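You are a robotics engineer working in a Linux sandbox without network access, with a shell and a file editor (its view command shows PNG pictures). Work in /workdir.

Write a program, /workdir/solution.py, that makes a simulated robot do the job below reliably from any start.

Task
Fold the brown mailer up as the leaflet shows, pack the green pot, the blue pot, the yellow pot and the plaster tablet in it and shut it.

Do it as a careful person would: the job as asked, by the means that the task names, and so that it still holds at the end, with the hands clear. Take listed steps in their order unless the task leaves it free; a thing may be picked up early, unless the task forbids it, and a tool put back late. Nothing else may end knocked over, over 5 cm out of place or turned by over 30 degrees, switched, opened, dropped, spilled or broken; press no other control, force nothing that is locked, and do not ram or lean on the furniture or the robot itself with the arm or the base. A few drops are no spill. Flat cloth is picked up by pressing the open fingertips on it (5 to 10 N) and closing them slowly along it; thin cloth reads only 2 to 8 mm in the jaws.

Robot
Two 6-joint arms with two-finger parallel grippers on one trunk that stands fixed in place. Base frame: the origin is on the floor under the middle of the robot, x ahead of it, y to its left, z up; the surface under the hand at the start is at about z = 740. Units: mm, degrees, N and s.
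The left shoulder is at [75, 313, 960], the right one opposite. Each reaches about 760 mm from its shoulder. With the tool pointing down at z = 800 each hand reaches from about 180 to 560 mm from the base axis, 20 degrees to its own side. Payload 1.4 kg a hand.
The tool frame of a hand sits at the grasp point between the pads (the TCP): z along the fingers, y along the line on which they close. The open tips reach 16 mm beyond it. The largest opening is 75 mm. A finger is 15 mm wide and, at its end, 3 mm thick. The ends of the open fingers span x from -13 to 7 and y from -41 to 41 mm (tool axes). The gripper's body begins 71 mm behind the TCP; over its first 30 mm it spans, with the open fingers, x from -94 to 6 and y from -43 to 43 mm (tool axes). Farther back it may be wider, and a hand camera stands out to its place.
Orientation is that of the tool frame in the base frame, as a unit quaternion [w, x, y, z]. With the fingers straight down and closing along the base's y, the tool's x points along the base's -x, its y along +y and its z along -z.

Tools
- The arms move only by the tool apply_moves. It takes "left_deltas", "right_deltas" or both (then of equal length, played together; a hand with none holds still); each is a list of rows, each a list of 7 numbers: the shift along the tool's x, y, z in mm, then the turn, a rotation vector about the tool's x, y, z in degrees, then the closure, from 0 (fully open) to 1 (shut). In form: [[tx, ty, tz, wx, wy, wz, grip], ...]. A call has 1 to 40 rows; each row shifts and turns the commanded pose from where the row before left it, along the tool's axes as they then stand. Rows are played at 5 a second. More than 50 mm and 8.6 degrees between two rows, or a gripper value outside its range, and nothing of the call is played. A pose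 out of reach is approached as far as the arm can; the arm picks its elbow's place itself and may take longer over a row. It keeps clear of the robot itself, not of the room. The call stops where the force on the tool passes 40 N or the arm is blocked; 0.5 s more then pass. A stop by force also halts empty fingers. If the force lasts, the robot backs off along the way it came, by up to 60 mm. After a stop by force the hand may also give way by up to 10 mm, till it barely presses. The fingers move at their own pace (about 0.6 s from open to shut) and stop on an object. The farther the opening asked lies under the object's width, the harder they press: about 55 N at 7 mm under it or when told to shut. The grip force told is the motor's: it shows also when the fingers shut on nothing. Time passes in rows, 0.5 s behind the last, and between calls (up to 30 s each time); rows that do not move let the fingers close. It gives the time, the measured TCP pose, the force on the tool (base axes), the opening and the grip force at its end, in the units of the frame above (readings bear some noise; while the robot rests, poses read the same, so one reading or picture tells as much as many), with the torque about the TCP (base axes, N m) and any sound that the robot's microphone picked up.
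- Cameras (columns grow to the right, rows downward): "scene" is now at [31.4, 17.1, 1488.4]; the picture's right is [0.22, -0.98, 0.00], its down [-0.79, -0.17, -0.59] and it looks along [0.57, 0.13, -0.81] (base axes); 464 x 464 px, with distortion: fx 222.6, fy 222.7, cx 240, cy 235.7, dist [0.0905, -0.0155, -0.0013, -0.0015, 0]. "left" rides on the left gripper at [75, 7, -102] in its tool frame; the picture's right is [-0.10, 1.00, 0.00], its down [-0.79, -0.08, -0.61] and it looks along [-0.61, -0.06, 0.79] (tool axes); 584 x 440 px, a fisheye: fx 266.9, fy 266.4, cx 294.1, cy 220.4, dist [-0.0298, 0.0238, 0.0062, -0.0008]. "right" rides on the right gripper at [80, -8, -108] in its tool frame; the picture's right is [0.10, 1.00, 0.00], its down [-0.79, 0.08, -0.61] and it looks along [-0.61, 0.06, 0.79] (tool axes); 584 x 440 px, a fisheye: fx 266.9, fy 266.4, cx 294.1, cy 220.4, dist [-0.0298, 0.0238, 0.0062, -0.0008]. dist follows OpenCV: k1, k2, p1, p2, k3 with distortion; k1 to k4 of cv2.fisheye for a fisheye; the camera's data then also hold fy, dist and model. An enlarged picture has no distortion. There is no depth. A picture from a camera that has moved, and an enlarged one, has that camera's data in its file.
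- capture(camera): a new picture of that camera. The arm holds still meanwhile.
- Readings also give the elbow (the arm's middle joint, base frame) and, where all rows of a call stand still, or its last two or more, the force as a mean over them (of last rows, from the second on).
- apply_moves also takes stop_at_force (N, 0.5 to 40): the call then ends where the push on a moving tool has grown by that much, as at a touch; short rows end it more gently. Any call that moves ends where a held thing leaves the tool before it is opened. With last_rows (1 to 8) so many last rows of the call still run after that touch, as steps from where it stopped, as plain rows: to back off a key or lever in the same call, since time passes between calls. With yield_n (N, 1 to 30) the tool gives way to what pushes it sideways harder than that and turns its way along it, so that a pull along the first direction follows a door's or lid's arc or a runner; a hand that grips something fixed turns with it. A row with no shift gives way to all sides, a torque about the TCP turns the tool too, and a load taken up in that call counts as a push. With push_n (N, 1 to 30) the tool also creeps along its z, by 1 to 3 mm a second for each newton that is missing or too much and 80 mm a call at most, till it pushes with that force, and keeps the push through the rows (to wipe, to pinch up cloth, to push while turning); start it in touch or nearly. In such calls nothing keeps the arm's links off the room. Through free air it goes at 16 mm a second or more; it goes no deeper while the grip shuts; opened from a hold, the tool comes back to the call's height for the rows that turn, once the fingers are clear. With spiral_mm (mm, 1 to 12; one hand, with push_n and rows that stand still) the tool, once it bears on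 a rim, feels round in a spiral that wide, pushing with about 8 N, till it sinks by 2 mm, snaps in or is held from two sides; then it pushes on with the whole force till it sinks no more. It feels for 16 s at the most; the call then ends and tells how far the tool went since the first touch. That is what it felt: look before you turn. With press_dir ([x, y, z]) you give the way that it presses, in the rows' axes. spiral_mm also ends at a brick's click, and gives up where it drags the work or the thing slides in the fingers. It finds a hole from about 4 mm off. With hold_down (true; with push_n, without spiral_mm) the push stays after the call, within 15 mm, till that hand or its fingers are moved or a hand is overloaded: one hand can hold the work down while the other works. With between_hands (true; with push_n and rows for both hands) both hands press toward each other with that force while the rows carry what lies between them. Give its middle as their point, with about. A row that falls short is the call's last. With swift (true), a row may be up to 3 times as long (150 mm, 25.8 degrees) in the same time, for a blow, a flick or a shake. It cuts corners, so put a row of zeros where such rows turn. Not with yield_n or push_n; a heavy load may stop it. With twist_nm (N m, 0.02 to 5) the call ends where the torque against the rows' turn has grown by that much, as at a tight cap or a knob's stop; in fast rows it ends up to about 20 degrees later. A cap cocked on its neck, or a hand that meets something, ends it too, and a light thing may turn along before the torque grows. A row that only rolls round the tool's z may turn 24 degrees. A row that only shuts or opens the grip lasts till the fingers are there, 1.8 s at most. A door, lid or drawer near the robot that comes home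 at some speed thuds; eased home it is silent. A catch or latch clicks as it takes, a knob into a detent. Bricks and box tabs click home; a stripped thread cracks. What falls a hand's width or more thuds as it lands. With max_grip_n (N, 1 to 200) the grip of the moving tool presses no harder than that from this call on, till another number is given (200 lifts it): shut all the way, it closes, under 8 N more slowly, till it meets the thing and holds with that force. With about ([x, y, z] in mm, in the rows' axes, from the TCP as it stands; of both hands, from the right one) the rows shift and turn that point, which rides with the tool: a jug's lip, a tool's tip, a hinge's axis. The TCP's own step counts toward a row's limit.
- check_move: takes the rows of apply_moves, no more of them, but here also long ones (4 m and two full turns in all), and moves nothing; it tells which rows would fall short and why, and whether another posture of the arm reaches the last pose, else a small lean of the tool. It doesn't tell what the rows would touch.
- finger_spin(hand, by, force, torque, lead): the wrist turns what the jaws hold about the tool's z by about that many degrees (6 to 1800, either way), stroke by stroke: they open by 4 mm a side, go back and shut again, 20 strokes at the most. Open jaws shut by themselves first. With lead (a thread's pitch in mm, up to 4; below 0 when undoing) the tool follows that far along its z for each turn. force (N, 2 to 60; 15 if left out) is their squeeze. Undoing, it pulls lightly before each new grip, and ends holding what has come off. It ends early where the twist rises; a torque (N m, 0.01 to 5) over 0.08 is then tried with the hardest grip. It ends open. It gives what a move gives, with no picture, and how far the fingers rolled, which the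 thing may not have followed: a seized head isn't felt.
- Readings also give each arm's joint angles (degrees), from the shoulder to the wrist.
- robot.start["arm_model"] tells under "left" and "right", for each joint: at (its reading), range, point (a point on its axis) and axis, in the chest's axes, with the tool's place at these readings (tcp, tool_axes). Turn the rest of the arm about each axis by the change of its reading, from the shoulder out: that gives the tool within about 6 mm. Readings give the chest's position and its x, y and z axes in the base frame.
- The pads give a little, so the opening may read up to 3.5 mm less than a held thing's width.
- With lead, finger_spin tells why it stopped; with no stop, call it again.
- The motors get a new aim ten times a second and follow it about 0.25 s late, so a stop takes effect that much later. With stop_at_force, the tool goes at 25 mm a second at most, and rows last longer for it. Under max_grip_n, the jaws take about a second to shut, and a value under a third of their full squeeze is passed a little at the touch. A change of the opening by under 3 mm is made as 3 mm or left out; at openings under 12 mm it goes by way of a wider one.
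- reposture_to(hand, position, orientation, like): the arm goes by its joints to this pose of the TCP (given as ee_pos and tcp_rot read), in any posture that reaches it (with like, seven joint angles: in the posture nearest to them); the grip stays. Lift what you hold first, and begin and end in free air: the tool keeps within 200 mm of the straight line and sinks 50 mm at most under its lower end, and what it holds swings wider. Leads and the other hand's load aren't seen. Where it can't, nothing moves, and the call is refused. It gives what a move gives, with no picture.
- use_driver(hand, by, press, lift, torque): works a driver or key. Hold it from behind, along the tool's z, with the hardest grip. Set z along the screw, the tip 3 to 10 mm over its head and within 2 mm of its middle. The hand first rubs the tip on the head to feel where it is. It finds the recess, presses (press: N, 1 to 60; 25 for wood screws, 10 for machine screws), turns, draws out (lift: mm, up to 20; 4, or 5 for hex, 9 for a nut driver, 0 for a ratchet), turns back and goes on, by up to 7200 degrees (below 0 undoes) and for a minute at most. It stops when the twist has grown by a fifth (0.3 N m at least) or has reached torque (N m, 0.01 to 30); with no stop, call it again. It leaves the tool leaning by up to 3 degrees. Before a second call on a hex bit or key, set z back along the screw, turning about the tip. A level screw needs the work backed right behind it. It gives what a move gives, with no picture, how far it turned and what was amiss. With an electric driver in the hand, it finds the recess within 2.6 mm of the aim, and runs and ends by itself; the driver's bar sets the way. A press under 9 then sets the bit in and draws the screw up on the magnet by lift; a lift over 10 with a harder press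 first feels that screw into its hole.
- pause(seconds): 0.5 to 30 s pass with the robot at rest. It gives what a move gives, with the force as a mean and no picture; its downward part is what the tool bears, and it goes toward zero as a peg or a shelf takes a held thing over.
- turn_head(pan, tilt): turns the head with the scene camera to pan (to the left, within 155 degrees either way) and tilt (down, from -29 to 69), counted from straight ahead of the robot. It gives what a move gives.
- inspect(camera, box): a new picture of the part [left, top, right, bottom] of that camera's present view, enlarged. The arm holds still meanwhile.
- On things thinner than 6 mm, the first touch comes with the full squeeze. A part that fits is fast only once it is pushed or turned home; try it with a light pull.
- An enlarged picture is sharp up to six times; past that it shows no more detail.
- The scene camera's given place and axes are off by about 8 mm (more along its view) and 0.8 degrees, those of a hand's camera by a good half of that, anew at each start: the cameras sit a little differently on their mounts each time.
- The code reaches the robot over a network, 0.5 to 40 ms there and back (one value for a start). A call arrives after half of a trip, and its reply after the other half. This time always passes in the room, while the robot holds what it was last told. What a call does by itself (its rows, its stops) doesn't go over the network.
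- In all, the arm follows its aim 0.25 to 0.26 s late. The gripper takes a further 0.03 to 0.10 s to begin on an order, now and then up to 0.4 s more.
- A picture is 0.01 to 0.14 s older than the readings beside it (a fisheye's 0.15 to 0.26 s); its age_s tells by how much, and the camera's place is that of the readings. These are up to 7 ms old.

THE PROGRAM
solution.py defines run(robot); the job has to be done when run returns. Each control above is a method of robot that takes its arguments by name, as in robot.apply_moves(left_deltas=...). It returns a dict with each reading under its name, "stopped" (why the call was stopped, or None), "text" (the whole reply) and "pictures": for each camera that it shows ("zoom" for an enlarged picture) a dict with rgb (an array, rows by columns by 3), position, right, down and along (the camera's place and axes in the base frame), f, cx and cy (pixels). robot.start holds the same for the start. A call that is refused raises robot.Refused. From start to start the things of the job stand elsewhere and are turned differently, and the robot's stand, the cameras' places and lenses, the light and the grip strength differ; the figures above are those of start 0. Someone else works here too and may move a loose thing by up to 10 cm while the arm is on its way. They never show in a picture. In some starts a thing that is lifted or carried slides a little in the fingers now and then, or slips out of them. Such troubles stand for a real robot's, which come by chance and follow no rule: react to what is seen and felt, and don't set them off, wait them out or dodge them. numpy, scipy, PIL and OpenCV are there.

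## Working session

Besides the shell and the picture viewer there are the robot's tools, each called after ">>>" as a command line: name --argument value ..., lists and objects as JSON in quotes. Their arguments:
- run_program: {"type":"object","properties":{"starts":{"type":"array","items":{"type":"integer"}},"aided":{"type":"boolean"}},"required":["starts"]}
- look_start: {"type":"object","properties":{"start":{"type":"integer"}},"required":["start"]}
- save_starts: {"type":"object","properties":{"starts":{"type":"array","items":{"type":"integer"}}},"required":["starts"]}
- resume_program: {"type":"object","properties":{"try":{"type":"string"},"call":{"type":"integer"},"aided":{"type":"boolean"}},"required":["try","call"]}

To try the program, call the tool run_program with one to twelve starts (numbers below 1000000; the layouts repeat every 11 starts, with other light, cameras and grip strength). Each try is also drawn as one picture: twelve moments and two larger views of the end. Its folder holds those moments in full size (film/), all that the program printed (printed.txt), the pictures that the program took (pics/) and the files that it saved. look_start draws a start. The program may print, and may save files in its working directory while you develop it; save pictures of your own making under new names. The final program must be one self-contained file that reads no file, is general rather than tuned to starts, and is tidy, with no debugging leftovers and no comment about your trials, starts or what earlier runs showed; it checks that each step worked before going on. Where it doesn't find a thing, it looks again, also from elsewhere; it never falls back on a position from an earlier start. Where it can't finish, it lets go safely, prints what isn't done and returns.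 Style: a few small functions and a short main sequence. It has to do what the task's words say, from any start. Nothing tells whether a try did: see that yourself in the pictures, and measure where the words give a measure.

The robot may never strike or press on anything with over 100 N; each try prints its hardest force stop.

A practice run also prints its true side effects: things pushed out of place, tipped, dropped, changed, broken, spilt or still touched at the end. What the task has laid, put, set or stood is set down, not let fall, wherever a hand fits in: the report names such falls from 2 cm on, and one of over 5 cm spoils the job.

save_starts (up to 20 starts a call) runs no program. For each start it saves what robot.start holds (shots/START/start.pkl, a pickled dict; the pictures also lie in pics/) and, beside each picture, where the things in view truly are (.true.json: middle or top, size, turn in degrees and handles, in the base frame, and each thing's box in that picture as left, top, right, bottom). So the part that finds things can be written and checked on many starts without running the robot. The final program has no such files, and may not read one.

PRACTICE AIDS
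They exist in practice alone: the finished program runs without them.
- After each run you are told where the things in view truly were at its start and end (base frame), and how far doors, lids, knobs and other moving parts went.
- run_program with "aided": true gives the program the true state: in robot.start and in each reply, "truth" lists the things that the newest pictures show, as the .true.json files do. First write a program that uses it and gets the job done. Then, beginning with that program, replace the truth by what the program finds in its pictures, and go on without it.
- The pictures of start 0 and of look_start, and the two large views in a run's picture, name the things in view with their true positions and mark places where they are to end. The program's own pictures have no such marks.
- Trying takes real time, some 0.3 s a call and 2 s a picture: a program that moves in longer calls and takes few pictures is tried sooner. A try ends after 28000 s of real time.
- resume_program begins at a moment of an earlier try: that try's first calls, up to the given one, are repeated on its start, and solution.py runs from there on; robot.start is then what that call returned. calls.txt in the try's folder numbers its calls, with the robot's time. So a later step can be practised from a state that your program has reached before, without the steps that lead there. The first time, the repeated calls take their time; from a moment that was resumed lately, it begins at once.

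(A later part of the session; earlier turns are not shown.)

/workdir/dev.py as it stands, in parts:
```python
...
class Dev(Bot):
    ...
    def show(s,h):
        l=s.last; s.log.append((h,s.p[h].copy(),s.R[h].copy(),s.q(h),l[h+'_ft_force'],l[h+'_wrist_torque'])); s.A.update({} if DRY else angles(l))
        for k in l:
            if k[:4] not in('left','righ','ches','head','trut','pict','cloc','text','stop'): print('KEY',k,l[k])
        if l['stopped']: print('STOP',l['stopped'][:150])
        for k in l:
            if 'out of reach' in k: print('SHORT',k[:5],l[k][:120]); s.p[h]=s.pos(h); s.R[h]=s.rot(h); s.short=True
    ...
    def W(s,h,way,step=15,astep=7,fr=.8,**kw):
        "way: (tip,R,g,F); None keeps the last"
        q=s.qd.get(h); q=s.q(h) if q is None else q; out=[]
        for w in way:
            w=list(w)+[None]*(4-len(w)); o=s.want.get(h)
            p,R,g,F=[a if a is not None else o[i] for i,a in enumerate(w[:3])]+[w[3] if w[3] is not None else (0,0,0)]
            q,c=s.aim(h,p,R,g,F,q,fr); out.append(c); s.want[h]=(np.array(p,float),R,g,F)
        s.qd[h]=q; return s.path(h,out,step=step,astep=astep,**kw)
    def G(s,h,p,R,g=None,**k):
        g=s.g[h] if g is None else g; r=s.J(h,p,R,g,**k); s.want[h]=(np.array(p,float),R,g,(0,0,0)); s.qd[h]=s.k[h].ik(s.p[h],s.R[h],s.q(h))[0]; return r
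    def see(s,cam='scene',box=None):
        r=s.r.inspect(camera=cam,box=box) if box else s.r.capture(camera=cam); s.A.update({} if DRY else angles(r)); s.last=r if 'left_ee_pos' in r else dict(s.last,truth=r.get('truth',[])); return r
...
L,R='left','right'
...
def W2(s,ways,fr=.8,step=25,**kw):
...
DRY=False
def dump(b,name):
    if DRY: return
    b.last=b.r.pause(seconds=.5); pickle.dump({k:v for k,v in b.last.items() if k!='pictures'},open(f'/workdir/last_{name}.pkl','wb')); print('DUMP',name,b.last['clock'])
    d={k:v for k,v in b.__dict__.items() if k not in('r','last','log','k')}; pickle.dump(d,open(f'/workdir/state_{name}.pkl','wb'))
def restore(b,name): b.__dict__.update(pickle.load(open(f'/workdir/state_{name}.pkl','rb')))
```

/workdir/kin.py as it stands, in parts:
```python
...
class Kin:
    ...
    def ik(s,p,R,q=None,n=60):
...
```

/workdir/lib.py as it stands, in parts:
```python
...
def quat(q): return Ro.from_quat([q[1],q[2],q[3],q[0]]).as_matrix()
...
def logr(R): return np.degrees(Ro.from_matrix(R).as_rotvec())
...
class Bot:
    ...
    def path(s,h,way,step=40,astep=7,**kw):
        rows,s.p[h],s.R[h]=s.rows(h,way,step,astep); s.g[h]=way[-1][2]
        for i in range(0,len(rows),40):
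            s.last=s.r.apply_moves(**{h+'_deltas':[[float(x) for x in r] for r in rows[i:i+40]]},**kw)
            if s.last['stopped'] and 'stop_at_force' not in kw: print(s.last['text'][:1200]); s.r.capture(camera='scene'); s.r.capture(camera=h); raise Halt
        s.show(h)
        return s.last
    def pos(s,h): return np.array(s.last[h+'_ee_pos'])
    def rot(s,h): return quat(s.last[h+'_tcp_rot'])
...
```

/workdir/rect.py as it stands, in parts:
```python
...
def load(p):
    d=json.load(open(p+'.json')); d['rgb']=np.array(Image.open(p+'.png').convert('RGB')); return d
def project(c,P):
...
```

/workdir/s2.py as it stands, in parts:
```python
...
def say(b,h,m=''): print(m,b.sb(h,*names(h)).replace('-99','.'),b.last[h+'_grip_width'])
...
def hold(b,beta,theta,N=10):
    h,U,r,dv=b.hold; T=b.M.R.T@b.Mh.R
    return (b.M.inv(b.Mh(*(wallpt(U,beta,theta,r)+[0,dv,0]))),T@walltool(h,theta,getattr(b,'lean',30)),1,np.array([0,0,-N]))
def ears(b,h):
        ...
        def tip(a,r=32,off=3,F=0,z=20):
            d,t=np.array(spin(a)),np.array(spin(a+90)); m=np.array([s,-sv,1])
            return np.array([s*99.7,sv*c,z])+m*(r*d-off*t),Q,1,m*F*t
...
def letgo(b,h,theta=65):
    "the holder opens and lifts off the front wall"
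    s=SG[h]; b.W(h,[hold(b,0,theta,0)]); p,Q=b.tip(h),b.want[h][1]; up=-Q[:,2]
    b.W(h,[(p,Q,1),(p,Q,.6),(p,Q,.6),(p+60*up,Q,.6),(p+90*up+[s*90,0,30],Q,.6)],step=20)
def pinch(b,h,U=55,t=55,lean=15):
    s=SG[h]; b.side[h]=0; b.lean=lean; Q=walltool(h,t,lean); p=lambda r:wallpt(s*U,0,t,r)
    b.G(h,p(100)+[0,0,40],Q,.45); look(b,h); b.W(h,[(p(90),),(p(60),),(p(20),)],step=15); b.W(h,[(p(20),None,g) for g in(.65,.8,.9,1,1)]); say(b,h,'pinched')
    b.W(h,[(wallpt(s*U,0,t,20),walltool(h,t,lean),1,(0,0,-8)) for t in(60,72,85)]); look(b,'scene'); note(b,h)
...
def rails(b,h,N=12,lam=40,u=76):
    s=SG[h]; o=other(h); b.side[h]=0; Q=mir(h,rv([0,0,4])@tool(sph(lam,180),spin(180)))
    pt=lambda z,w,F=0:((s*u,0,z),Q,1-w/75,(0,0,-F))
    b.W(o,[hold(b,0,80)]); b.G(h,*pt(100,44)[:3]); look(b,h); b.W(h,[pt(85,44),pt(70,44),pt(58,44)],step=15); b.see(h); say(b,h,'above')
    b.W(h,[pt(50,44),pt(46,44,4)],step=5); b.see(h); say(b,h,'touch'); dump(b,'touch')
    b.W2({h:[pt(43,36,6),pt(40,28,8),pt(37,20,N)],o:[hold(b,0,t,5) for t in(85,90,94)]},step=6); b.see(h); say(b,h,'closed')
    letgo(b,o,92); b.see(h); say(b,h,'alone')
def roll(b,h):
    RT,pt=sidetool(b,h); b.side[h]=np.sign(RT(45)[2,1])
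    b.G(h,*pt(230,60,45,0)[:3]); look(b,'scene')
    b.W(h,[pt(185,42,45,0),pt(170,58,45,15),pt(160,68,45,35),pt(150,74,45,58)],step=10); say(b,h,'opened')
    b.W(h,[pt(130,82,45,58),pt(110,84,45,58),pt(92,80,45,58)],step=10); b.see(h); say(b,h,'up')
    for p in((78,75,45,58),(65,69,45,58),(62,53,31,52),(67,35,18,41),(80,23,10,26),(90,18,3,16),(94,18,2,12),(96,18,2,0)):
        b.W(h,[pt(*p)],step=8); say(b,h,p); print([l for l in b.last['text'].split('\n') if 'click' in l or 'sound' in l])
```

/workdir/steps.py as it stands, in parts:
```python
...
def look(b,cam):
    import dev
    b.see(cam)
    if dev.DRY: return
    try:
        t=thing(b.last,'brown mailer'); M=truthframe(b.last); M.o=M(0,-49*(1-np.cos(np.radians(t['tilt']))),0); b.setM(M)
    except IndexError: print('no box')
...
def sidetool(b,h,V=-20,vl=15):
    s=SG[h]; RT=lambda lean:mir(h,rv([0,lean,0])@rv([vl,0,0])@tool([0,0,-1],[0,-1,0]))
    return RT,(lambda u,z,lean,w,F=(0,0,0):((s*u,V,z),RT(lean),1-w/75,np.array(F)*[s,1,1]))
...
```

```bash
cd /workdir; grep -n pause runs/045_start0/calls.txt | cut -c1-40 | tr '\n' ';'; cat > t4.py <<'E'
from dev import *
for n in('pinched','walls','earsR','rightup'):
    d=pickle.load(open(f'state_{n}.pkl','rb')); l=pickle.load(open(f'last_{n}.pkl','rb'))
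    for h in(L,R): print(n,h,np.array(l[h+'_ee_pos'])-d['p'][h],logr(quat(l[h+'_tcp_rot'])@d['R'][h].T),l[h+'_ft_force'],d['want'][h][3])
E
python3 t4.py
```

```text
46:46 87.9 s pause;67:67 116.0 s pause;70:70 130.0 s pause;76:76 142.1 s pause;84:84 158.7 s pause;94:94 173.1 s pause;97:97 176.3 s pause;105:105 195.0 s pause;112:112 205.4 s pause;127:127 234.1 s pause;137:137 248.3 s pause;pinched left [ 7.2 -2.6 -3.6] [-1.2 -2.1 -0.2] [-0.6, 1.3, 1.3] [0.  1.1 1. ]
pinched right [ 2.   0.6 -4.8] [-0.5  0.2 -0.3] [6.1, 0.9, 0.6] (0, 0, 0)
walls left [ 35.1 -32.1  26.5] [-8.1 -7.  -1. ] [-5.0, 1.7, 11.6] [  0   0 -10]
walls right [ 0.8  0.  -4.6] [-0.5  0.2 -0.3] [3.9, 1.2, -0.7] [0. 0. 0.]
earsR left [ 35.8 -32.5  26.5] [-8.1 -6.9 -1.1] [-4.0, 2.4, 10.6] [  0.   0. -10.]
earsR right [-4.9  0.1 -8.9] [-0.8  1.6 -0.1] [0.2, 0.5, -2.8] (0, 0, 0)
rightup left [11.9 -5.1 -5.8] [-1.5 -3.3  0.1] [2.4, -3.1, -1.1] [0. 0. 0.]
rightup right [ 1.3 -1.7 -3.9] [-0.8  0.5 -0.2] [4.2, -1.3, -0.9] [0. 0. 0.]
```

```bash
cd /workdir; grep -n -i "short\|stop\|KEY" runs/023_start0/printed.txt runs/025_start0/printed.txt | cut -c1-200; cat > t4.py <<'E'
from dev import *
from kin import Kin
st=pickle.load(open('shots/0/start.pkl','rb'))
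for n in('flat','pinched','rightup','backup','earsL','rollL','leftup'):
    d=pickle.load(open(f'state_{n}.pkl','rb'))
    try: l=pickle.load(open(f'last_{n}.pkl','rb'))
    except: continue
    for h in(L,):
        k=Kin(st,h); q=np.array(l[h+'_joint angles'])[[0,1,3,4,5,6]]; qc=k.ik(d['p'][h],d['R'][h],q)[0]
        print(n,h,np.array(l[h+'_ee_pos']),np.array(l[h+'_ee_pos'])-d['p'][h],logr(quat(l[h+'_tcp_rot'])@d['R'][h].T),'dq',q-qc,'q',q)
E
python3 t4.py; cat runs/023_start0/printed.txt | cut -c1-150 | head; sed -n 1,46p runs/023_start0/calls.txt | awk '{printf "%s ",$4} END{print ""}'
```

```text
runs/023_start0/printed.txt:7:STOP stopped in row 12 (right hand): the arm was blocked (hand on something outside); the commanded pose is now the measured one
runs/025_start0/printed.txt:1:SHORT left  row 5 (row 5: the arm would meet the other arm; short by 8.0 mm and 2.0 degrees)
runs/025_start0/printed.txt:3:SHORT left  row 1 (row 1: the arm would meet the other arm; short by 6.0 mm and 2.0 degrees)
pinched left [385.4  71.4 845. ] [ 7.2 -2.6 -3.6] [-1.2 -2.1 -0.2] dq [-0.4  2.7  0.7 -5.8 -0.3 -0.6] q [ 40.   12.5 147.8 -33.1  88.2 -62.3]
rightup left [341.8 164.  864.4] [11.9 -5.1 -5.8] [-1.5 -3.3  0.1] dq [-0.1  2.5  2.1 -8.2 -0.1  0.2] q [ 22.9  -9.7 150.5   1.7  71.1 -67.9]
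backup left [483.1 195.  821.3] [ 6.  -3.8 -9.8] [-0.7 -1.6  0.4] dq [ 0.3  0.9  1.4 -4.4 -0.5  1. ] q [  3.3  38.3  94.2  40.   47.3 -82.3]
earsL left [454.9 168.  813.2] [ 7.6 -4.  -8.6] [-0.9 -1.8  0.5] dq [ 0.4  2.2  0.4 -5.  -0.7  1.4] q [ -0.4  35.3 117.5  11.4  53.1  99. ]
rollL left [402.3  87.7 772.9] [14.7 -4.3  1.5] [-2.3 -3.3  0. ] dq [-0.6 -0.3  0.7 -4.4 -0.4 -0.6] q [ 31.2  35.3 108.   19.6  96.4  31.8]
leftup left [391.  234.6 793.6] [11.7 -5.  -6.4] [-0.8 -3.   0.4] dq [ 0.8  1.9  0.6 -6.7 -0.9  2.1] q [-10.5  29.8 129.1   2.3  43.7   8.3]
parked w 34.6
parked w 35.2
parked w 34.9
parked w 53.5
[406.  27. 740.] -92.0
CALL flat
STOP stopped in row 12 (right hand): the arm was blocked (hand on something outside); the commanded pose is now the measured one
z0 1.4019230134676943 dv 22.558555704941256
tip[-46 -33  36] [0, 0, 0] box[-11  19   2] yaw-101.0 tilt0
tip[-56 -35  84] [0, 0, 0] box[-11  19   2] yaw-101.0 tilt0
apply_moves apply_moves apply_moves apply_moves apply_moves apply_moves apply_moves apply_moves apply_moves apply_moves apply_moves apply_moves apply_moves apply_moves apply_moves apply_moves apply_moves apply_moves apply_moves apply_moves apply_moves apply_moves apply_moves apply_moves apply_moves apply_moves apply_moves apply_moves apply_moves apply_moves apply_moves apply_moves apply_moves apply_moves apply_moves apply_moves apply_moves apply_moves apply_moves apply_moves apply_moves apply_moves apply_moves apply_moves capture pause 
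```

```bash
cd /workdir
cat >> dev.py <<'E'
def resync(s,h):
    if DRY: return
    q=Ro.from_matrix(s.R[h]).as_quat(); t=s.last['clock']
    s.last=s.r.reposture_to(hand=h,position=[float(x) for x in s.p[h]],orientation=[float(x) for x in(q[3],*q[:3])],like=s.last[h+'_joint angles']); s.show(h)
    print('resync',h,s.pos(h)-s.p[h],logr(s.rot(h)@s.R[h].T),round(s.last['clock']-t,1))
Dev.resync=resync
E
cat > solution.py <<'E'
import sys,os; sys.path.insert(0,'/workdir')
from s2 import *
import dev
def run(robot):
    b=Dev(robot); restore(b,'rightup'); b.resync(L); b.resync(R)
    pinch(b,R); b.W(R,[hold(b,0,88)]); ears(b,L); dump(b,'earsL')
    rails(b,L); dump(b,'rails'); roll(b,R); b.see(); dump(b,'rollR')
E
python3 dry.py rightup
```

```text
cmd calls 53 time 65

phys calls 53 time 59
```

>>> resume_program --try "045_start0" --call 112 --aided true

```text
start 0: the program ran to its end; ended at 286 s after 59 calls; force stops 0; side effects: post box right side is still touched; post box right inner is still touched; post box left front ear is still touched; post box left back ear is still touched; picture: runs/046_start0/film.png
truly, at the start (base frame, mm): brown mailer middle [416.0, 61.0, 741.0], turned -94.0 degrees; green pot middle [593.0, 257.0, 754.0], turned 108.0 degrees; brown mailer inside top [420.0, 60.0, 743.0], turned -94.0 degrees; blue pot middle [528.0, 335.0, 754.0], turned 101.0 degrees; yellow pot middle [586.0, -125.0, 754.0], turned 15.0 degrees; plaster tablet middle [559.0, -211.0, 750.0], turned -95.0 degrees; tall blue weir middle [500.0, -400.0, 784.0], turned -90.0 degrees; middle yellow weir middle [500.0, -440.0, 779.0], turned -90.0 degrees; trap lid middle [388.0, -595.0, 753.0], turned -90.0 degrees; low green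 weir middle [500.0, -360.0, 774.0], turned -90.0 degrees; trap tank middle [570.0, -609.0, 792.0], turned -90.0 degrees; brown mailer left inner wall middle [428.0, 246.0, 741.0], turned to 0.0 degrees (shut 90.0, open 0.0); brown mailer right inner wall middle [404.0, -125.0, 741.0], turned to 0.0 degrees (shut 90.0, open 0.0); brown mailer left wall top middle [426.0, 218.0, 741.0], turned to 0.0 degrees (shut 90.0, open 0.0); plate middle [680.0, 690.0, 831.0], turned 90.0 degrees; brown mailer left front ear middle [351.0, 186.0, 741.0], turned to -0.0 degrees (shut 90.0, open 0.0)
truly, at the end (base frame, mm): brown mailer middle [429.0, -6.0, 741.0], turned -82.0 degrees; green pot middle [400.0, 377.0, 754.0], turned 125.0 degrees; brown mailer inside top [433.0, -5.0, 743.0], turned -82.0 degrees; blue pot middle [330.0, 376.0, 754.0], turned 113.0 degrees; yellow pot middle [329.0, -299.0, 754.0], turned -4.0 degrees; plaster tablet middle [331.0, -367.0, 750.0], turned -116.0 degrees; brown mailer right wall top middle [444.0, -106.0, 793.0], turned to 86.6 degrees (shut 90.0, open 0.0); brown mailer right front ear middle [416.0, -108.0, 765.0], turned to 91.7 degrees (shut 90.0, open 0.0); brown mailer right inner wall middle [442.0, -95.0, 769.0], turned to 77.7 degrees (shut 90.0, open 0.0); brown mailer right outer wall middle [444.0, -109.0, 767.0], turned to 88.8 degrees (shut 90.0, open 0.0); brown mailer left front ear middle [387.0, 82.0, 765.0], turned to 108.3 degrees (shut 90.0, open 0.0); brown mailer left back ear middle [445.0, 94.0, 768.0], turned to 98.7 degrees (shut 90.0, open 0.0); brown mailer right back ear middle [474.0, -100.0, 768.0], turned to 89.5 degrees (shut 90.0, open 0.0); brown mailer left outer wall middle [410.0, 122.0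, 742.0], turned to 0.8 degrees (shut 90.0, open 0.0); brown mailer left lid wing middle [472.0, 112.0, 840.0], turned to 0.8 degrees (shut 90.0, open 0.0); brown mailer left wall top middle [406.0, 150.0, 742.0], turned to -0.0 degrees (shut 90.0, open 0.0)
truly, parts that move: brown mailer left inner wall turns from 90 (shut) to 0 (open) degrees: 0 at the start, 0 to 0 on the way, -0 at the end; brown mailer right inner wall turns from 90 (shut) to 0 (open) degrees: 0 at the start, 0 to 77.7 on the way, 77.7 at the end; brown mailer left wall top turns from 90 (shut) to 0 (open) degrees: 0 at the start, 0 to 0 on the way, -0 at the end; brown mailer left front ear turns from 90 (shut) to 0 (open) degrees: -0 at the start, -0 to 169.7 on the way, 108.3 at the end; brown mailer front wall turns from 90 (shut) to 0 (open) degrees: 3.4 at the start, 2.8 to 93 on the way, 92.5 at the end; brown mailer right wall top turns from 90 (shut) to 0 (open) degrees: 0.2 at the start, 0.2 to 90.4 on the way, 86.6 at the end; brown mailer left outer wall turns from 90 (shut) to 0 (open) degrees: 0.2 at the start, -2.3 to 1.1 on the way, 0.8 at the end; brown mailer right outer wall turns from 90 (shut) to 0 (open) degrees: 0.5 at the start, -1.1 to 91 on the way, 88.8 at the end
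resync left [-2.4  1.5 -4.6] [0.3 0.6 0.1] 0.8
resync right [ 1.1 -1.4 -3.6] [-0.8  0.5 -0.2] 0.7
pinched tip[ 52 -57  21] [46, 1, 1, 99, 93, 54, 68, 0] box[-5 -1  3] yaw-86.0 tilt1 2.2
hold [54.3 16.4 -3.3]
start [ 0.5  1.1 -0.2]
half tip[-101  -18   21] [1, 0, 0, 94, 1, 88, 68, 0] box[0 1 2] yaw-82.0 tilt0 0.0
Lfront ear tip[-75 -46  18] [1, 0, 0, 170, 1, 89, 68, 0] box[ 0 -2  2] yaw-81.0 tilt0 0.0
rest tip[-162  -36   43] [1, 0, 0, 98, 1, 89, 68, 0] box[ 0 -2  2] yaw-81.0 tilt0 0.0
start [0.2 0.6 1.3]
half tip[-101   20   19] [1, 0, 0, 98, 92, 89, 68, 0] box[0 0 1] yaw-81.0 tilt0 0.0
Lback ear tip[-75  51  22] [1, 0, 0, 98, 165, 88, 66, 0] box[1 2 1] yaw-82.0 tilt0 0.0
rest tip[-162   35   43] [1, 0, 0, 98, 95, 88, 66, 0] box[1 2 1] yaw-82.0 tilt0 0.0
DUMP earsL 253.0
above tip[-78  -1  56] [1, 0, 0, 98, 95, 81, 66, 0] box[0 0 1] yaw-82.0 tilt0 43.6
touch tip[-76  -4  49] [1, 0, 0, 99, 100, 81, 66, 0] box[0 0 1] yaw-82.0 tilt0 43.4
DUMP touch 259.7
closed tip[-77  -4  38] [1, 0, 0, 103, 97, 93, 66, 0] box[0 0 1] yaw-82.0 tilt0 18.4
alone tip[-76  -4  39] [1, 0, 0, 105, 98, 92, 83, 0] box[0 0 1] yaw-82.0 tilt0 19.2
DUMP rails 267.8
opened tip[151 -22  70] [56, 1, 1, 99, 92, 92, 83, 0] box[0 0 1] yaw-82.0 tilt0 57.8
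up tip[ 96 -18  79] [91, 8, 5, 99, 93, 92, 83, 0] box[0 0 1] yaw-82.0 tilt0 57.8
(78, 75, 45, 58) tip[ 87 -17  74] [91, 23, 11, 100, 94, 92, 83, 0] box[0 0 1] yaw-82.0 tilt0 57.8
[]
(65, 69, 45, 58) tip[ 71 -16  70] [91, 52, 10, 103, 95, 92, 83, 0] box[0 0 1] yaw-82.0 tilt0 57.8
[]
(62, 53, 31, 52) tip[ 63 -15  60] [90, 67, 20, 99, 93, 92, 83, 0] box[0 0 1] yaw-82.0 tilt0 51.8
[]
(67, 35, 18, 41) tip[ 64 -15  55] [89, 73, 21, 99, 93, 92, 83, 0] box[0 0 1] yaw-82.0 tilt0 41.0
[]
(80, 23, 10, 26) tip[ 73 -14  35] [90, 90, 51, 99, 93, 92, 83, 0] box[-2  0  1] yaw-82.0 tilt0 26.2
[]
(90, 18, 3, 16) tip[ 81 -14  30] [90, 90, 71, 94, 92, 92, 83, 0] box[-2  0  1] yaw-82.0 tilt0 17.5
[]
(94, 18, 2, 12) tip[ 83 -14  30] [89, 90, 72, 93, 91, 92, 83, 0] box[-2  0  1] yaw-82.0 tilt0 16.6
[]
(96, 18, 2, 0) tip[ 89 -14  29] [89, 87, 77, 92, 90, 92, 83, 0] box[-2  0  1] yaw-82.0 tilt0 15.4
[]
DUMP rollR 286.3
```

```bash
cd /workdir; grep -n pause runs/046_start0/calls.txt | cut -c1-40 | tr '\n' ';'
cat > solution.py <<'E'
import sys,os; sys.path.insert(0,'/workdir')
from s2 import *
import dev
def run(robot):
    b=Dev(robot); restore(b,'rollR'); h=R; look(b,'scene'); say(b,h); RT,pt=sidetool(b,h)
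    u,v,z=b.tip(h)
    for du,dz,w,F in((0,0,22,(1,0,0)),(0,0,30,(1,0,0)),(3,0,30,(2,0,0)),(6,0,30,(2,0,1)),(6,0,30,(3,0,1)),(6,0,30,(4,0,1)),(6,0,30,(4,0,-2)),(6,0,30,(4,0,-5)),(6,0,18,(2,0,-3)),(6,0,12,(0,0,-3)),(6,0,0,(0,0,-3))):
        b.W(h,[pt(86+du,z+dz,2,w,F)],step=5); say(b,h,F)
    b.see(); say(b,h); b.see(h)
E

```

```text
46:46 87.9 s pause;67:67 116.0 s pause;70:70 130.0 s pause;76:76 142.1 s pause;84:84 158.7 s pause;94:94 173.1 s pause;97:97 176.3 s pause;105:105 195.0 s pause;112:112 205.4 s pause;129:129 235.6 s pause;139:139 249.8 s pause;142:142 253.0 s pause;150:150 259.7 s pause;156:156 267.8 s pause;171:171 286.3 s pause;
```

>>> resume_program --try "046_start0" --call 171 --aided true

```text
start 0: the program ran to its end; ended at 299 s after 14 calls; force stops 0; side effects: post box right side is still touched; post box right inner is still touched; post box left front ear is still touched; post box left back ear is still touched; picture: runs/047_start0/film.png
truly, at the start (base frame, mm): brown mailer middle [416.0, 61.0, 741.0], turned -94.0 degrees; green pot middle [593.0, 257.0, 754.0], turned 108.0 degrees; brown mailer inside top [420.0, 60.0, 743.0], turned -94.0 degrees; blue pot middle [528.0, 335.0, 754.0], turned 101.0 degrees; yellow pot middle [586.0, -125.0, 754.0], turned 15.0 degrees; plaster tablet middle [559.0, -211.0, 750.0], turned -95.0 degrees; tall blue weir middle [500.0, -400.0, 784.0], turned -90.0 degrees; middle yellow weir middle [500.0, -440.0, 779.0], turned -90.0 degrees; trap lid middle [388.0, -595.0, 753.0], turned -90.0 degrees; low green weir middle [500.0, -360.0, 774.0], turned -90.0 degrees; trap tank middle [570.0, -609.0, 792.0], turned -90.0 degrees; brown mailer left inner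 wall middle [428.0, 246.0, 741.0], turned to 0.0 degrees (shut 90.0, open 0.0); brown mailer right inner wall middle [404.0, -125.0, 741.0], turned to 0.0 degrees (shut 90.0, open 0.0); brown mailer left wall top middle [426.0, 218.0, 741.0], turned to 0.0 degrees (shut 90.0, open 0.0); plate middle [680.0, 690.0, 831.0], turned 90.0 degrees; brown mailer left front ear middle [351.0, 186.0, 741.0], turned to -0.0 degrees (shut 90.0, open 0.0)
truly, at the end (base frame, mm): brown mailer middle [430.0, -12.0, 741.0], turned -81.0 degrees; green pot middle [400.0, 377.0, 754.0], turned 125.0 degrees; brown mailer inside top [434.0, -11.0, 743.0], turned -81.0 degrees; blue pot middle [330.0, 376.0, 754.0], turned 113.0 degrees; yellow pot middle [329.0, -299.0, 754.0], turned -4.0 degrees; plaster tablet middle [331.0, -367.0, 750.0], turned -116.0 degrees; brown mailer right front ear middle [417.0, -115.0, 765.0], turned to 89.5 degrees (shut 90.0, open 0.0); brown mailer right wall top middle [444.0, -111.0, 794.0], turned to 70.3 degrees (shut 90.0, open 0.0); brown mailer right inner wall middle [444.0, -108.0, 770.0], turned to 109.8 degrees (shut 90.0, open 0.0); brown mailer right outer wall middle [445.0, -114.0, 767.0], turned to 90.0 degrees (shut 90.0, open 0.0); brown mailer left front ear middle [388.0, 79.0, 765.0], turned to 100.2 degrees (shut 90.0, open 0.0); brown mailer left back ear middle [446.0, 91.0, 768.0], turned to 92.3 degrees (shut 90.0, open 0.0); brown mailer right back ear middle [475.0, -106.0, 768.0], turned to 89.5 degrees (shut 90.0, open 0.0); brown mailer left outer wall middle [410.0, 116.0, 742.0], turned to 0.8 degrees (shut 90.0, open 0.0); brown mailer left lid wing middle [473.0, 106.0, 840.0], turned to 0.8 degrees (shut 90.0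, open 0.0); brown mailer left wall top middle [406.0, 144.0, 742.0], turned to -0.0 degrees (shut 90.0, open 0.0)
truly, parts that move: brown mailer left inner wall turns from 90 (shut) to 0 (open) degrees: 0 at the start, 0 to 0 on the way, -0 at the end; brown mailer right inner wall turns from 90 (shut) to 0 (open) degrees: 0 at the start, 0 to 109.8 on the way, 109.8 at the end; brown mailer left wall top turns from 90 (shut) to 0 (open) degrees: 0 at the start, 0 to 0 on the way, -0 at the end; brown mailer left front ear turns from 90 (shut) to 0 (open) degrees: -0 at the start, -0 to 169.7 on the way, 100.2 at the end; brown mailer right wall top turns from 90 (shut) to 0 (open) degrees: 1.4 at the start, 1.2 to 90.4 on the way, 70.3 at the end; brown mailer left outer wall turns from 90 (shut) to 0 (open) degrees: 0.7 at the start, 0.7 to 0.9 on the way, 0.8 at the end; brown mailer right front ear turns from 90 (shut) to 0 (open) degrees: 99.1 at the start, 89.3 to 102.6 on the way, 89.5 at the end; brown mailer right outer wall turns from 90 (shut) to 0 (open) degrees: 46.6 at the start, 46 to 91 on the way, 90 at the end
 tip[ 91 -14  29] [89, 87, 78, 92, 90, 92, 83, 0] box[0 0 1] yaw-82.0 tilt0 15.4
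(1, 0, 0) tip[ 81 -14  32] [88, 86, 71, 92, 89, 92, 83, 0] box[0 0 1] yaw-82.0 tilt0 22.4
(1, 0, 0) tip[ 80 -15  31] [88, 86, 69, 92, 89, 92, 83, 0] box[0 0 1] yaw-82.0 tilt0 30.5
(2, 0, 0) tip[ 85 -16  30] [89, 86, 78, 89, 89, 92, 83, 0] box[0 0 1] yaw-82.0 tilt0 30.6
(2, 0, 1) tip[ 86 -16  30] [89, 86, 79, 89, 89, 92, 83, 0] box[0 0 1] yaw-82.0 tilt0 30.6
(3, 0, 1) tip[ 87 -15  30] [89, 86, 79, 89, 89, 92, 83, 0] box[0 0 1] yaw-82.0 tilt0 30.7
(4, 0, 1) tip[ 87 -16  30] [89, 86, 79, 89, 89, 92, 83, 0] box[0 0 1] yaw-82.0 tilt0 30.8
(4, 0, -2) tip[ 87 -16  30] [89, 86, 79, 89, 89, 92, 83, 0] box[0 0 1] yaw-82.0 tilt0 30.8
(4, 0, -5) tip[ 88 -17  29] [89, 86, 79, 89, 89, 92, 83, 0] box[0 0 1] yaw-82.0 tilt0 31.0
(2, 0, -3) tip[ 91 -18  28] [89, 85, 80, 89, 89, 92, 83, 0] box[6 0 1] yaw-81.0 tilt0 18.1
(0, 0, -3) tip[ 92 -18  29] [89, 73, 100, 90, 90, 92, 83, 0] box[6 0 1] yaw-81.0 tilt0 12.7
(0, 0, -3) tip[ 98 -18  28] [90, 70, 110, 90, 90, 92, 83, 0] box[6 0 1] yaw-81.0 tilt0 8.6
 tip[ 98 -18  28] [90, 70, 110, 90, 90, 92, 83, 0] box[6 0 1] yaw-81.0 tilt0 8.6
```

```bash
cd /workdir; cat >> s2.py <<'E'
def peek(b,*P):
    "truth of the parts round a point"
    if dev.DRY: return
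    u=np.clip(project(b.r.capture(camera='scene')['pictures']['scene'],b.M(*P)),21,440); b.see('scene',[float(x) for x in(u[0]-20,u[1]-20,u[0]+20,u[1]+20)])
E
cat > solution.py <<'E'
import sys,os; sys.path.insert(0,'/workdir')
from s2 import *
import dev
def run(robot):
    b=Dev(robot); restore(b,'touch'); h=L; o=R; s=-1; u=76; N=12
    Q=b.want[L][1]; pt=lambda z,w,F=0:((s*u,2,z),Q,1-w/75,(0,.3*F,-F))
    b.W2({h:[pt(43,36,6),pt(40,28,8),pt(37,20,N),pt(36,14,N)],o:[hold(b,0,t,5) for t in(85,90,94,94)]},step=6); peek(b,0,49,25); say(b,h,'closed')
    b.W(h,[((s*u,1,36),Q,1-14/75,(0,0,-N))]); letgo(b,o,92); b.see(h); peek(b,0,49,25); say(b,h,'alone'); dump(b,'rails')
    h=R; RT,pt=sidetool(b,h); b.side[h]=np.sign(RT(45)[2,1])
    b.G(h,*pt(230,60,45,0)[:3]); look(b,'scene')
    b.W(h,[pt(185,42,45,0),pt(170,58,45,15),pt(160,68,45,35),pt(150,74,45,58),pt(130,82,45,58),pt(110,84,45,58),pt(92,80,45,58)],step=10)
    b.W(h,[pt(*p) for p in((78,75,45,58),(65,69,45,58),(62,53,31,52),(67,38,18,41),(80,30,10,26))],step=8); say(b,h); dump(b,'half')
    for p in((88,30,0,18),(91,31,-4,14),(94,31,-4,11),(95,31,0,10.5),(95,26,0,10.5,(0,0,-5)),(95,22,0,10.5,(0,0,-10)),(95,22,0,0,(0,0,-5))):
        b.W(h,[pt(*p)],step=8); say(b,h,p)
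    peek(b,0,49,25); say(b,h)
E
python3 dry.py touch
```

```text
cmd calls 16 time 25

phys calls 16 time 23
```

>>> resume_program --try "046_start0" --call 150 --aided true

```text
start 0: the program ran to its end; ended at 289 s after 24 calls; force stops 0; side effects: post box right side is still touched; post box right inner is still touched; post box left front ear is still touched; post box left back ear is still touched; picture: runs/048_start0/film.png
truly, at the start (base frame, mm): brown mailer middle [416.0, 61.0, 741.0], turned -94.0 degrees; green pot middle [593.0, 257.0, 754.0], turned 108.0 degrees; brown mailer inside top [420.0, 60.0, 743.0], turned -94.0 degrees; blue pot middle [528.0, 335.0, 754.0], turned 101.0 degrees; yellow pot middle [586.0, -125.0, 754.0], turned 15.0 degrees; plaster tablet middle [559.0, -211.0, 750.0], turned -95.0 degrees; tall blue weir middle [500.0, -400.0, 784.0], turned -90.0 degrees; middle yellow weir middle [500.0, -440.0, 779.0], turned -90.0 degrees; trap lid middle [388.0, -595.0, 753.0], turned -90.0 degrees; low green weir middle [500.0, -360.0, 774.0], turned -90.0 degrees; trap tank middle [570.0, -609.0, 792.0], turned -90.0 degrees; brown mailer left inner wall middle [428.0, 246.0, 741.0], turned to 0.0 degrees (shut 90.0, open 0.0); brown mailer right inner wall middle [404.0, -125.0, 741.0], turned to 0.0 degrees (shut 90.0, open 0.0); brown mailer left wall top middle [426.0, 218.0, 741.0], turned to 0.0 degrees (shut 90.0, open 0.0); plate middle [680.0, 690.0, 831.0], turned 90.0 degrees; brown mailer left front ear middle [351.0, 186.0, 741.0], turned to -0.0 degrees (shut 90.0, open 0.0)
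truly, at the end (base frame, mm): brown mailer middle [435.0, -6.0, 741.0], turned -81.0 degrees; green pot middle [400.0, 377.0, 754.0], turned 125.0 degrees; brown mailer inside top [439.0, -6.0, 743.0], turned -81.0 degrees; blue pot middle [330.0, 376.0, 754.0], turned 113.0 degrees; yellow pot middle [329.0, -299.0, 754.0], turned -4.0 degrees; plaster tablet middle [331.0, -367.0, 750.0], turned -116.0 degrees; brown mailer right wall top middle [450.0, -105.0, 794.0], turned to 67.7 degrees (shut 90.0, open 0.0); brown mailer right front ear middle [423.0, -109.0, 765.0], turned to 89.6 degrees (shut 90.0, open 0.0); brown mailer right inner wall middle [449.0, -102.0, 770.0], turned to 112.3 degrees (shut 90.0, open 0.0); brown mailer right outer wall middle [450.0, -108.0, 767.0], turned to 90.1 degrees (shut 90.0, open 0.0); brown mailer left front ear middle [393.0, 83.0, 765.0], turned to 104.9 degrees (shut 90.0, open 0.0); brown mailer left back ear middle [450.0, 95.0, 767.0], turned to 96.9 degrees (shut 90.0, open 0.0); brown mailer right back ear middle [480.0, -101.0, 767.0], turned to 89.6 degrees (shut 90.0, open 0.0); brown mailer left outer wall middle [415.0, 121.0, 742.0], turned to 0.8 degrees (shut 90.0, open 0.0); brown mailer left lid wing middle [476.0, 111.0, 840.0], turned to 0.8 degrees (shut 90.0, open 0.0); brown mailer left wall top middle [411.0, 150.0, 742.0], turned to -0.0 degrees (shut 90.0, open 0.0)
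truly, parts that move: brown mailer left inner wall turns from 90 (shut) to 0 (open) degrees: 0 at the start, 0 to 0 on the way, -0 at the end; brown mailer right inner wall turns from 90 (shut) to 0 (open) degrees: 0 at the start, 0 to 112.3 on the way, 112.3 at the end; brown mailer left wall top turns from 90 (shut) to 0 (open) degrees: 0 at the start, 0 to 0 on the way, -0 at the end; brown mailer left front ear turns from 90 (shut) to 0 (open) degrees: -0 at the start, -0 to 169.7 on the way, 104.9 at the end; brown mailer right wall top turns from 90 (shut) to 0 (open) degrees: 1.4 at the start, 1.2 to 81.2 on the way, 67.7 at the end; brown mailer left outer wall turns from 90 (shut) to 0 (open) degrees: 0.7 at the start, 0.7 to 0.9 on the way, 0.8 at the end; brown mailer right front ear turns from 90 (shut) to 0 (open) degrees: 99.1 at the start, 89.6 to 99.1 on the way, 89.6 at the end; brown mailer right outer wall turns from 90 (shut) to 0 (open) degrees: 46.6 at the start, 46 to 90.7 on the way, 90.1 at the end
closed tip[-76   4  37] [1, 0, 0, 103, 99, 93, 66, 0] box[0 4 1] yaw-82.0 tilt0 13.7
alone tip[-75   1  37] [1, 0, 0, 104, 99, 93, 86, 0] box[0 4 1] yaw-82.0 tilt0 13.4
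DUMP rails 269.4
 tip[ 74 -13  47] [90, 71, 51, 99, 93, 93, 86, 0] box[0 2 1] yaw-81.0 tilt0 26.2
DUMP half 281.0
(88, 30, 0, 18) tip[ 82 -12  39] [90, 80, 75, 97, 93, 93, 86, 0] box[-1  2  1] yaw-81.0 tilt0 19.1
(91, 31, -4, 14) tip[ 84 -12  38] [90, 81, 83, 95, 93, 93, 86, 0] box[-1  2  1] yaw-81.0 tilt0 15.1
(94, 31, -4, 11) tip[ 88 -12  38] [91, 78, 88, 96, 93, 93, 86, 0] box[-1  2  1] yaw-81.0 tilt0 13.8
(95, 31, 0, 10.5) tip[ 89 -11  39] [91, 71, 101, 94, 93, 93, 86, 0] box[-1  2  1] yaw-81.0 tilt0 11.3
(95, 26, 0, 10.5, (0, 0, -5)) tip[ 89 -12  37] [90, 71, 102, 94, 93, 93, 86, 0] box[-1  2  1] yaw-81.0 tilt0 11.2
(95, 22, 0, 10.5, (0, 0, -10)) tip[ 89 -13  32] [90, 71, 102, 94, 93, 93, 86, 0] box[-1  2  1] yaw-81.0 tilt0 12.0
(95, 22, 0, 0, (0, 0, -5)) tip[ 93 -12  32] [90, 68, 112, 90, 90, 93, 86, 0] box[-1  2  1] yaw-81.0 tilt0 8.5
 tip[ 93 -12  32] [90, 68, 112, 90, 90, 93, 86, 0] box[-1  2  1] yaw-81.0 tilt0 8.5
```

```bash
cd /workdir; grep -n pause runs/048_start0/calls.txt | tail -2 | cut -c1-40 | tr '\n' ';'
cat > solution.py <<'E'
import sys,os; sys.path.insert(0,'/workdir')
from s2 import *
import dev
def run(robot):
    b=Dev(robot); restore(b,'half'); h=R; RT,pt=sidetool(b,h)
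    for p in((88,26,0,18),(94,28,0,0),(95,30,0,0)):
        b.W(h,[pt(*p)],step=8); say(b,h,p)
    for n in(25,15,10,7,5,3):
        b.W(h,[pt(95,30,0,0,(0,0,-15))]*2,step=8,max_grip_n=n); say(b,h,(n,b.last['right_finger_force']))
    b.see(h); b.W(h,[pt(95,30,0,0,(0,0,-5))]*2,max_grip_n=200); say(b,h); b.W(h,[pt(80,30,0,40)]*2); say(b,h,'open')
E

```

```text
160:160 269.4 s pause;165:165 281.0 s pause;
```

>>> resume_program --try "048_start0" --call 165 --aided true

```text
start 0: the program ran to its end; ended at 294 s after 12 calls; force stops 0; side effects: post box right inner is still touched; post box left front ear is still touched; post box left back ear is still touched; picture: runs/049_start0/film.png
truly, at the start (base frame, mm): brown mailer middle [416.0, 61.0, 741.0], turned -94.0 degrees; green pot middle [593.0, 257.0, 754.0], turned 108.0 degrees; brown mailer inside top [420.0, 60.0, 743.0], turned -94.0 degrees; blue pot middle [528.0, 335.0, 754.0], turned 101.0 degrees; yellow pot middle [586.0, -125.0, 754.0], turned 15.0 degrees; plaster tablet middle [559.0, -211.0, 750.0], turned -95.0 degrees; tall blue weir middle [500.0, -400.0, 784.0], turned -90.0 degrees; middle yellow weir middle [500.0, -440.0, 779.0], turned -90.0 degrees; trap lid middle [388.0, -595.0, 753.0], turned -90.0 degrees; low green weir middle [500.0, -360.0, 774.0], turned -90.0 degrees; trap tank middle [570.0, -609.0, 792.0], turned -90.0 degrees; brown mailer left inner wall middle [428.0, 246.0, 741.0], turned to 0.0 degrees (shut 90.0, open 0.0); brown mailer right inner wall middle [404.0, -125.0, 741.0], turned to 0.0 degrees (shut 90.0, open 0.0); brown mailer left wall top middle [426.0, 218.0, 741.0], turned to 0.0 degrees (shut 90.0, open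 0.0); plate middle [680.0, 690.0, 831.0], turned 90.0 degrees; brown mailer left front ear middle [351.0, 186.0, 741.0], turned to -0.0 degrees (shut 90.0, open 0.0)
truly, at the end (base frame, mm): brown mailer middle [435.0, -6.0, 741.0], turned -81.0 degrees; green pot middle [400.0, 377.0, 754.0], turned 125.0 degrees; brown mailer inside top [439.0, -6.0, 743.0], turned -81.0 degrees; blue pot middle [330.0, 376.0, 754.0], turned 113.0 degrees; yellow pot middle [329.0, -299.0, 754.0], turned -4.0 degrees; plaster tablet middle [331.0, -367.0, 750.0], turned -116.0 degrees; brown mailer right front ear middle [423.0, -109.0, 765.0], turned to 89.2 degrees (shut 90.0, open 0.0); brown mailer right wall top middle [450.0, -109.0, 795.0], turned to 56.4 degrees (shut 90.0, open 0.0); brown mailer right inner wall middle [448.0, -92.0, 777.0], turned to 90.0 degrees (shut 90.0, open 0.0); brown mailer right outer wall middle [450.0, -110.0, 767.0], turned to 86.2 degrees (shut 90.0, open 0.0); brown mailer left front ear middle [393.0, 83.0, 765.0], turned to 105.3 degrees (shut 90.0, open 0.0); brown mailer left back ear middle [450.0, 95.0, 767.0], turned to 97.1 degrees (shut 90.0, open 0.0); brown mailer right back ear middle [480.0, -101.0, 767.0], turned to 88.8 degrees (shut 90.0, open 0.0); brown mailer left outer wall middle [415.0, 121.0, 742.0], turned to 0.8 degrees (shut 90.0, open 0.0); brown mailer left lid wing middle [476.0, 111.0, 840.0], turned to 0.8 degrees (shut 90.0, open 0.0); brown mailer left wall top middle [411.0, 150.0, 742.0], turned to -0.0 degrees (shut 90.0, open 0.0)
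truly, parts that move: brown mailer left inner wall turns from 90 (shut) to 0 (open) degrees: 0 at the start, 0 to 0 on the way, -0 at the end; brown mailer right inner wall turns from 90 (shut) to 0 (open) degrees: 0 at the start, 0 to 112.6 on the way, 90 at the end; brown mailer left wall top turns from 90 (shut) to 0 (open) degrees: 0 at the start, 0 to 0 on the way, -0 at the end; brown mailer left front ear turns from 90 (shut) to 0 (open) degrees: -0 at the start, -0 to 105.3 on the way, 105.3 at the end; brown mailer right front ear turns from 90 (shut) to 0 (open) degrees: 99 at the start, 89.2 to 99 on the way, 89.2 at the end; brown mailer left back ear turns from 90 (shut) to 0 (open) degrees: 99.5 at the start, 97 to 99.9 on the way, 97.1 at the end; brown mailer front wall turns from 90 (shut) to 0 (open) degrees: 80.6 at the start, 80.6 to 93 on the way, 93 at the end; brown mailer left outer wall turns from 90 (shut) to 0 (open) degrees: 0.9 at the start, 0.8 to 0.9 on the way, 0.8 at the end
(88, 26, 0, 18) tip[ 81 -12  34] [90, 76, 85, 95, 93, 93, 86, 0] box[-1  2  1] yaw-81.0 tilt0 17.8
(94, 28, 0, 0) tip[ 93 -12  34] [90, 67, 112, 90, 90, 93, 86, 0] box[-1  2  1] yaw-81.0 tilt0 8.6
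(95, 30, 0, 0) tip[ 93 -12  35] [90, 67, 113, 90, 90, 93, 86, 0] box[-1  2  2] yaw-81.0 tilt0 8.6
(25, 37.2) tip[ 93 -14  32] [90, 68, 112, 90, 90, 93, 86, 0] box[-1  2  1] yaw-81.0 tilt0 8.6
(15, 37.2) tip[ 93 -14  32] [90, 68, 112, 90, 90, 93, 86, 0] box[-1  2  1] yaw-81.0 tilt0 8.6
(10, 36.9) tip[ 93 -14  32] [90, 68, 112, 90, 90, 93, 86, 0] box[-1  2  1] yaw-81.0 tilt0 8.6
(7, 37.6) tip[ 93 -14  32] [90, 68, 112, 90, 90, 93, 86, 0] box[-1  2  1] yaw-81.0 tilt0 8.6
(5, 37.0) tip[ 93 -14  32] [90, 68, 112, 90, 90, 93, 86, 0] box[-1  2  1] yaw-81.0 tilt0 8.6
(3, 36.9) tip[ 93 -14  32] [90, 68, 112, 90, 90, 93, 86, 0] box[-1  2  1] yaw-81.0 tilt0 8.6
 tip[ 93 -13  34] [90, 67, 112, 90, 90, 93, 86, 0] box[-1  2  1] yaw-81.0 tilt0 8.6
open tip[ 74 -14  33] [86, 56, 90, 89, 89, 93, 86, 0] box[-1  2  1] yaw-81.0 tilt0 39.7
```

```bash
cd /workdir
cat > solution.py <<'E'
import sys,os; sys.path.insert(0,'/workdir')
from s2 import *
import dev
def run(robot):
    b=Dev(robot); restore(b,'half'); h=R; RT,pt=sidetool(b,h)
    for p in((88,26,0,18),(94,28,0,0),(95,30,0,0)):
        b.W(h,[pt(*p)],step=8); say(b,h,p)
    for n in(15,10,7,5,3):
        b.W(h,[pt(95,34,0,0,(0,0,-15)),pt(95,30,0,0,(0,0,-15)),pt(95,30,0,0,(0,0,-15))],step=8,max_grip_n=n); say(b,h,(n,b.last['right_finger_force']))
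    b.see(h); b.W(h,[pt(95,30,0,0,(0,0,-5))]*2,max_grip_n=200); say(b,h); b.W(h,[pt(80,30,0,40)]*2); say(b,h,'open')
E

```

```text
(no output)
```

>>> resume_program --try "048_start0" --call 165 --aided true

```text
start 0: the program ran to its end; ended at 298 s after 11 calls; force stops 0; side effects: post box right inner is still touched; post box left front ear is still touched; post box left back ear is still touched; picture: runs/050_start0/film.png
truly, at the start (base frame, mm): brown mailer middle [416.0, 61.0, 741.0], turned -94.0 degrees; green pot middle [593.0, 257.0, 754.0], turned 108.0 degrees; brown mailer inside top [420.0, 60.0, 743.0], turned -94.0 degrees; blue pot middle [528.0, 335.0, 754.0], turned 101.0 degrees; yellow pot middle [586.0, -125.0, 754.0], turned 15.0 degrees; plaster tablet middle [559.0, -211.0, 750.0], turned -95.0 degrees; tall blue weir middle [500.0, -400.0, 784.0], turned -90.0 degrees; middle yellow weir middle [500.0, -440.0, 779.0], turned -90.0 degrees; trap lid middle [388.0, -595.0, 753.0], turned -90.0 degrees; low green weir middle [500.0, -360.0, 774.0], turned -90.0 degrees; trap tank middle [570.0, -609.0, 792.0], turned -90.0 degrees; brown mailer left inner wall middle [428.0, 246.0, 741.0], turned to 0.0 degrees (shut 90.0, open 0.0); brown mailer right inner wall middle [404.0, -125.0, 741.0], turned to 0.0 degrees (shut 90.0, open 0.0); brown mailer left wall top middle [426.0, 218.0, 741.0], turned to 0.0 degrees (shut 90.0, open 0.0); plate middle [680.0, 690.0, 831.0], turned 90.0 degrees; brown mailer left front ear middle [351.0, 186.0, 741.0], turned to -0.0 degrees (shut 90.0, open 0.0)
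truly, at the end (base frame, mm): brown mailer middle [435.0, -6.0, 741.0], turned -81.0 degrees; green pot middle [400.0, 377.0, 754.0], turned 125.0 degrees; brown mailer inside top [438.0, -6.0, 743.0], turned -81.0 degrees; blue pot middle [330.0, 376.0, 754.0], turned 113.0 degrees; yellow pot middle [329.0, -299.0, 754.0], turned -4.0 degrees; plaster tablet middle [331.0, -367.0, 750.0], turned -116.0 degrees; brown mailer right front ear middle [423.0, -109.0, 765.0], turned to 89.2 degrees (shut 90.0, open 0.0); brown mailer right wall top middle [450.0, -109.0, 795.0], turned to 55.4 degrees (shut 90.0, open 0.0); brown mailer right inner wall middle [448.0, -91.0, 777.0], turned to 89.9 degrees (shut 90.0, open 0.0); brown mailer right outer wall middle [450.0, -110.0, 767.0], turned to 85.9 degrees (shut 90.0, open 0.0); brown mailer left front ear middle [393.0, 83.0, 765.0], turned to 105.3 degrees (shut 90.0, open 0.0); brown mailer left back ear middle [450.0, 95.0, 767.0], turned to 97.1 degrees (shut 90.0, open 0.0); brown mailer right back ear middle [480.0, -101.0, 767.0], turned to 88.7 degrees (shut 90.0, open 0.0); brown mailer left outer wall middle [415.0, 121.0, 742.0], turned to 0.8 degrees (shut 90.0, open 0.0); brown mailer left lid wing middle [475.0, 111.0, 840.0], turned to 0.8 degrees (shut 90.0, open 0.0); brown mailer left wall top middle [411.0, 150.0, 742.0], turned to -0.0 degrees (shut 90.0, open 0.0)
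truly, parts that move: brown mailer left inner wall turns from 90 (shut) to 0 (open) degrees: 0 at the start, 0 to 0 on the way, 0 at the end; brown mailer right inner wall turns from 90 (shut) to 0 (open) degrees: 0 at the start, 0 to 112.6 on the way, 89.9 at the end; brown mailer left wall top turns from 90 (shut) to 0 (open) degrees: 0 at the start, 0 to 0 on the way, -0 at the end; brown mailer left front ear turns from 90 (shut) to 0 (open) degrees: -0 at the start, -0 to 105.3 on the way, 105.3 at the end; brown mailer right wall top turns from 90 (shut) to 0 (open) degrees: 71.3 at the start, 55.4 to 76.3 on the way, 55.4 at the end; brown mailer right front ear turns from 90 (shut) to 0 (open) degrees: 99 at the start, 89.2 to 99 on the way, 89.2 at the end; brown mailer right outer wall turns from 90 (shut) to 0 (open) degrees: 89.8 at the start, 85.9 to 90.5 on the way, 85.9 at the end; brown mailer left back ear turns from 90 (shut) to 0 (open) degrees: 97.5 at the start, 96.9 to 97.5 on the way, 97.1 at the end
(88, 26, 0, 18) tip[ 81 -12  34] [90, 76, 85, 95, 93, 93, 86, 0] box[-1  2  1] yaw-81.0 tilt0 17.8
(94, 28, 0, 0) tip[ 93 -12  34] [90, 67, 112, 90, 90, 93, 86, 0] box[-1  2  1] yaw-81.0 tilt0 8.6
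(95, 30, 0, 0) tip[ 93 -12  35] [90, 67, 113, 90, 90, 93, 86, 0] box[-1  2  2] yaw-81.0 tilt0 8.6
(15, 37.2) tip[ 93 -14  32] [90, 68, 112, 90, 90, 93, 86, 0] box[-1  2  1] yaw-81.0 tilt0 8.6
(10, 37.0) tip[ 93 -14  32] [90, 68, 112, 90, 90, 93, 86, 0] box[-1  2  1] yaw-81.0 tilt0 8.6
(7, 37.2) tip[ 93 -14  32] [90, 68, 112, 90, 90, 93, 86, 0] box[-1  2  1] yaw-81.0 tilt0 8.6
(5, 37.1) tip[ 93 -14  32] [90, 68, 112, 90, 90, 93, 86, 0] box[-1  2  1] yaw-81.0 tilt0 8.6
(3, 37.2) tip[ 93 -14  32] [90, 68, 112, 90, 90, 93, 86, 0] box[-1  2  1] yaw-81.0 tilt0 8.6
 tip[ 93 -13  33] [90, 68, 112, 90, 90, 93, 86, 0] box[-1  2  1] yaw-81.0 tilt0 8.6
open tip[ 73 -16  32] [86, 55, 90, 89, 89, 93, 86, 0] box[-1  2  1] yaw-81.0 tilt0 39.7
```

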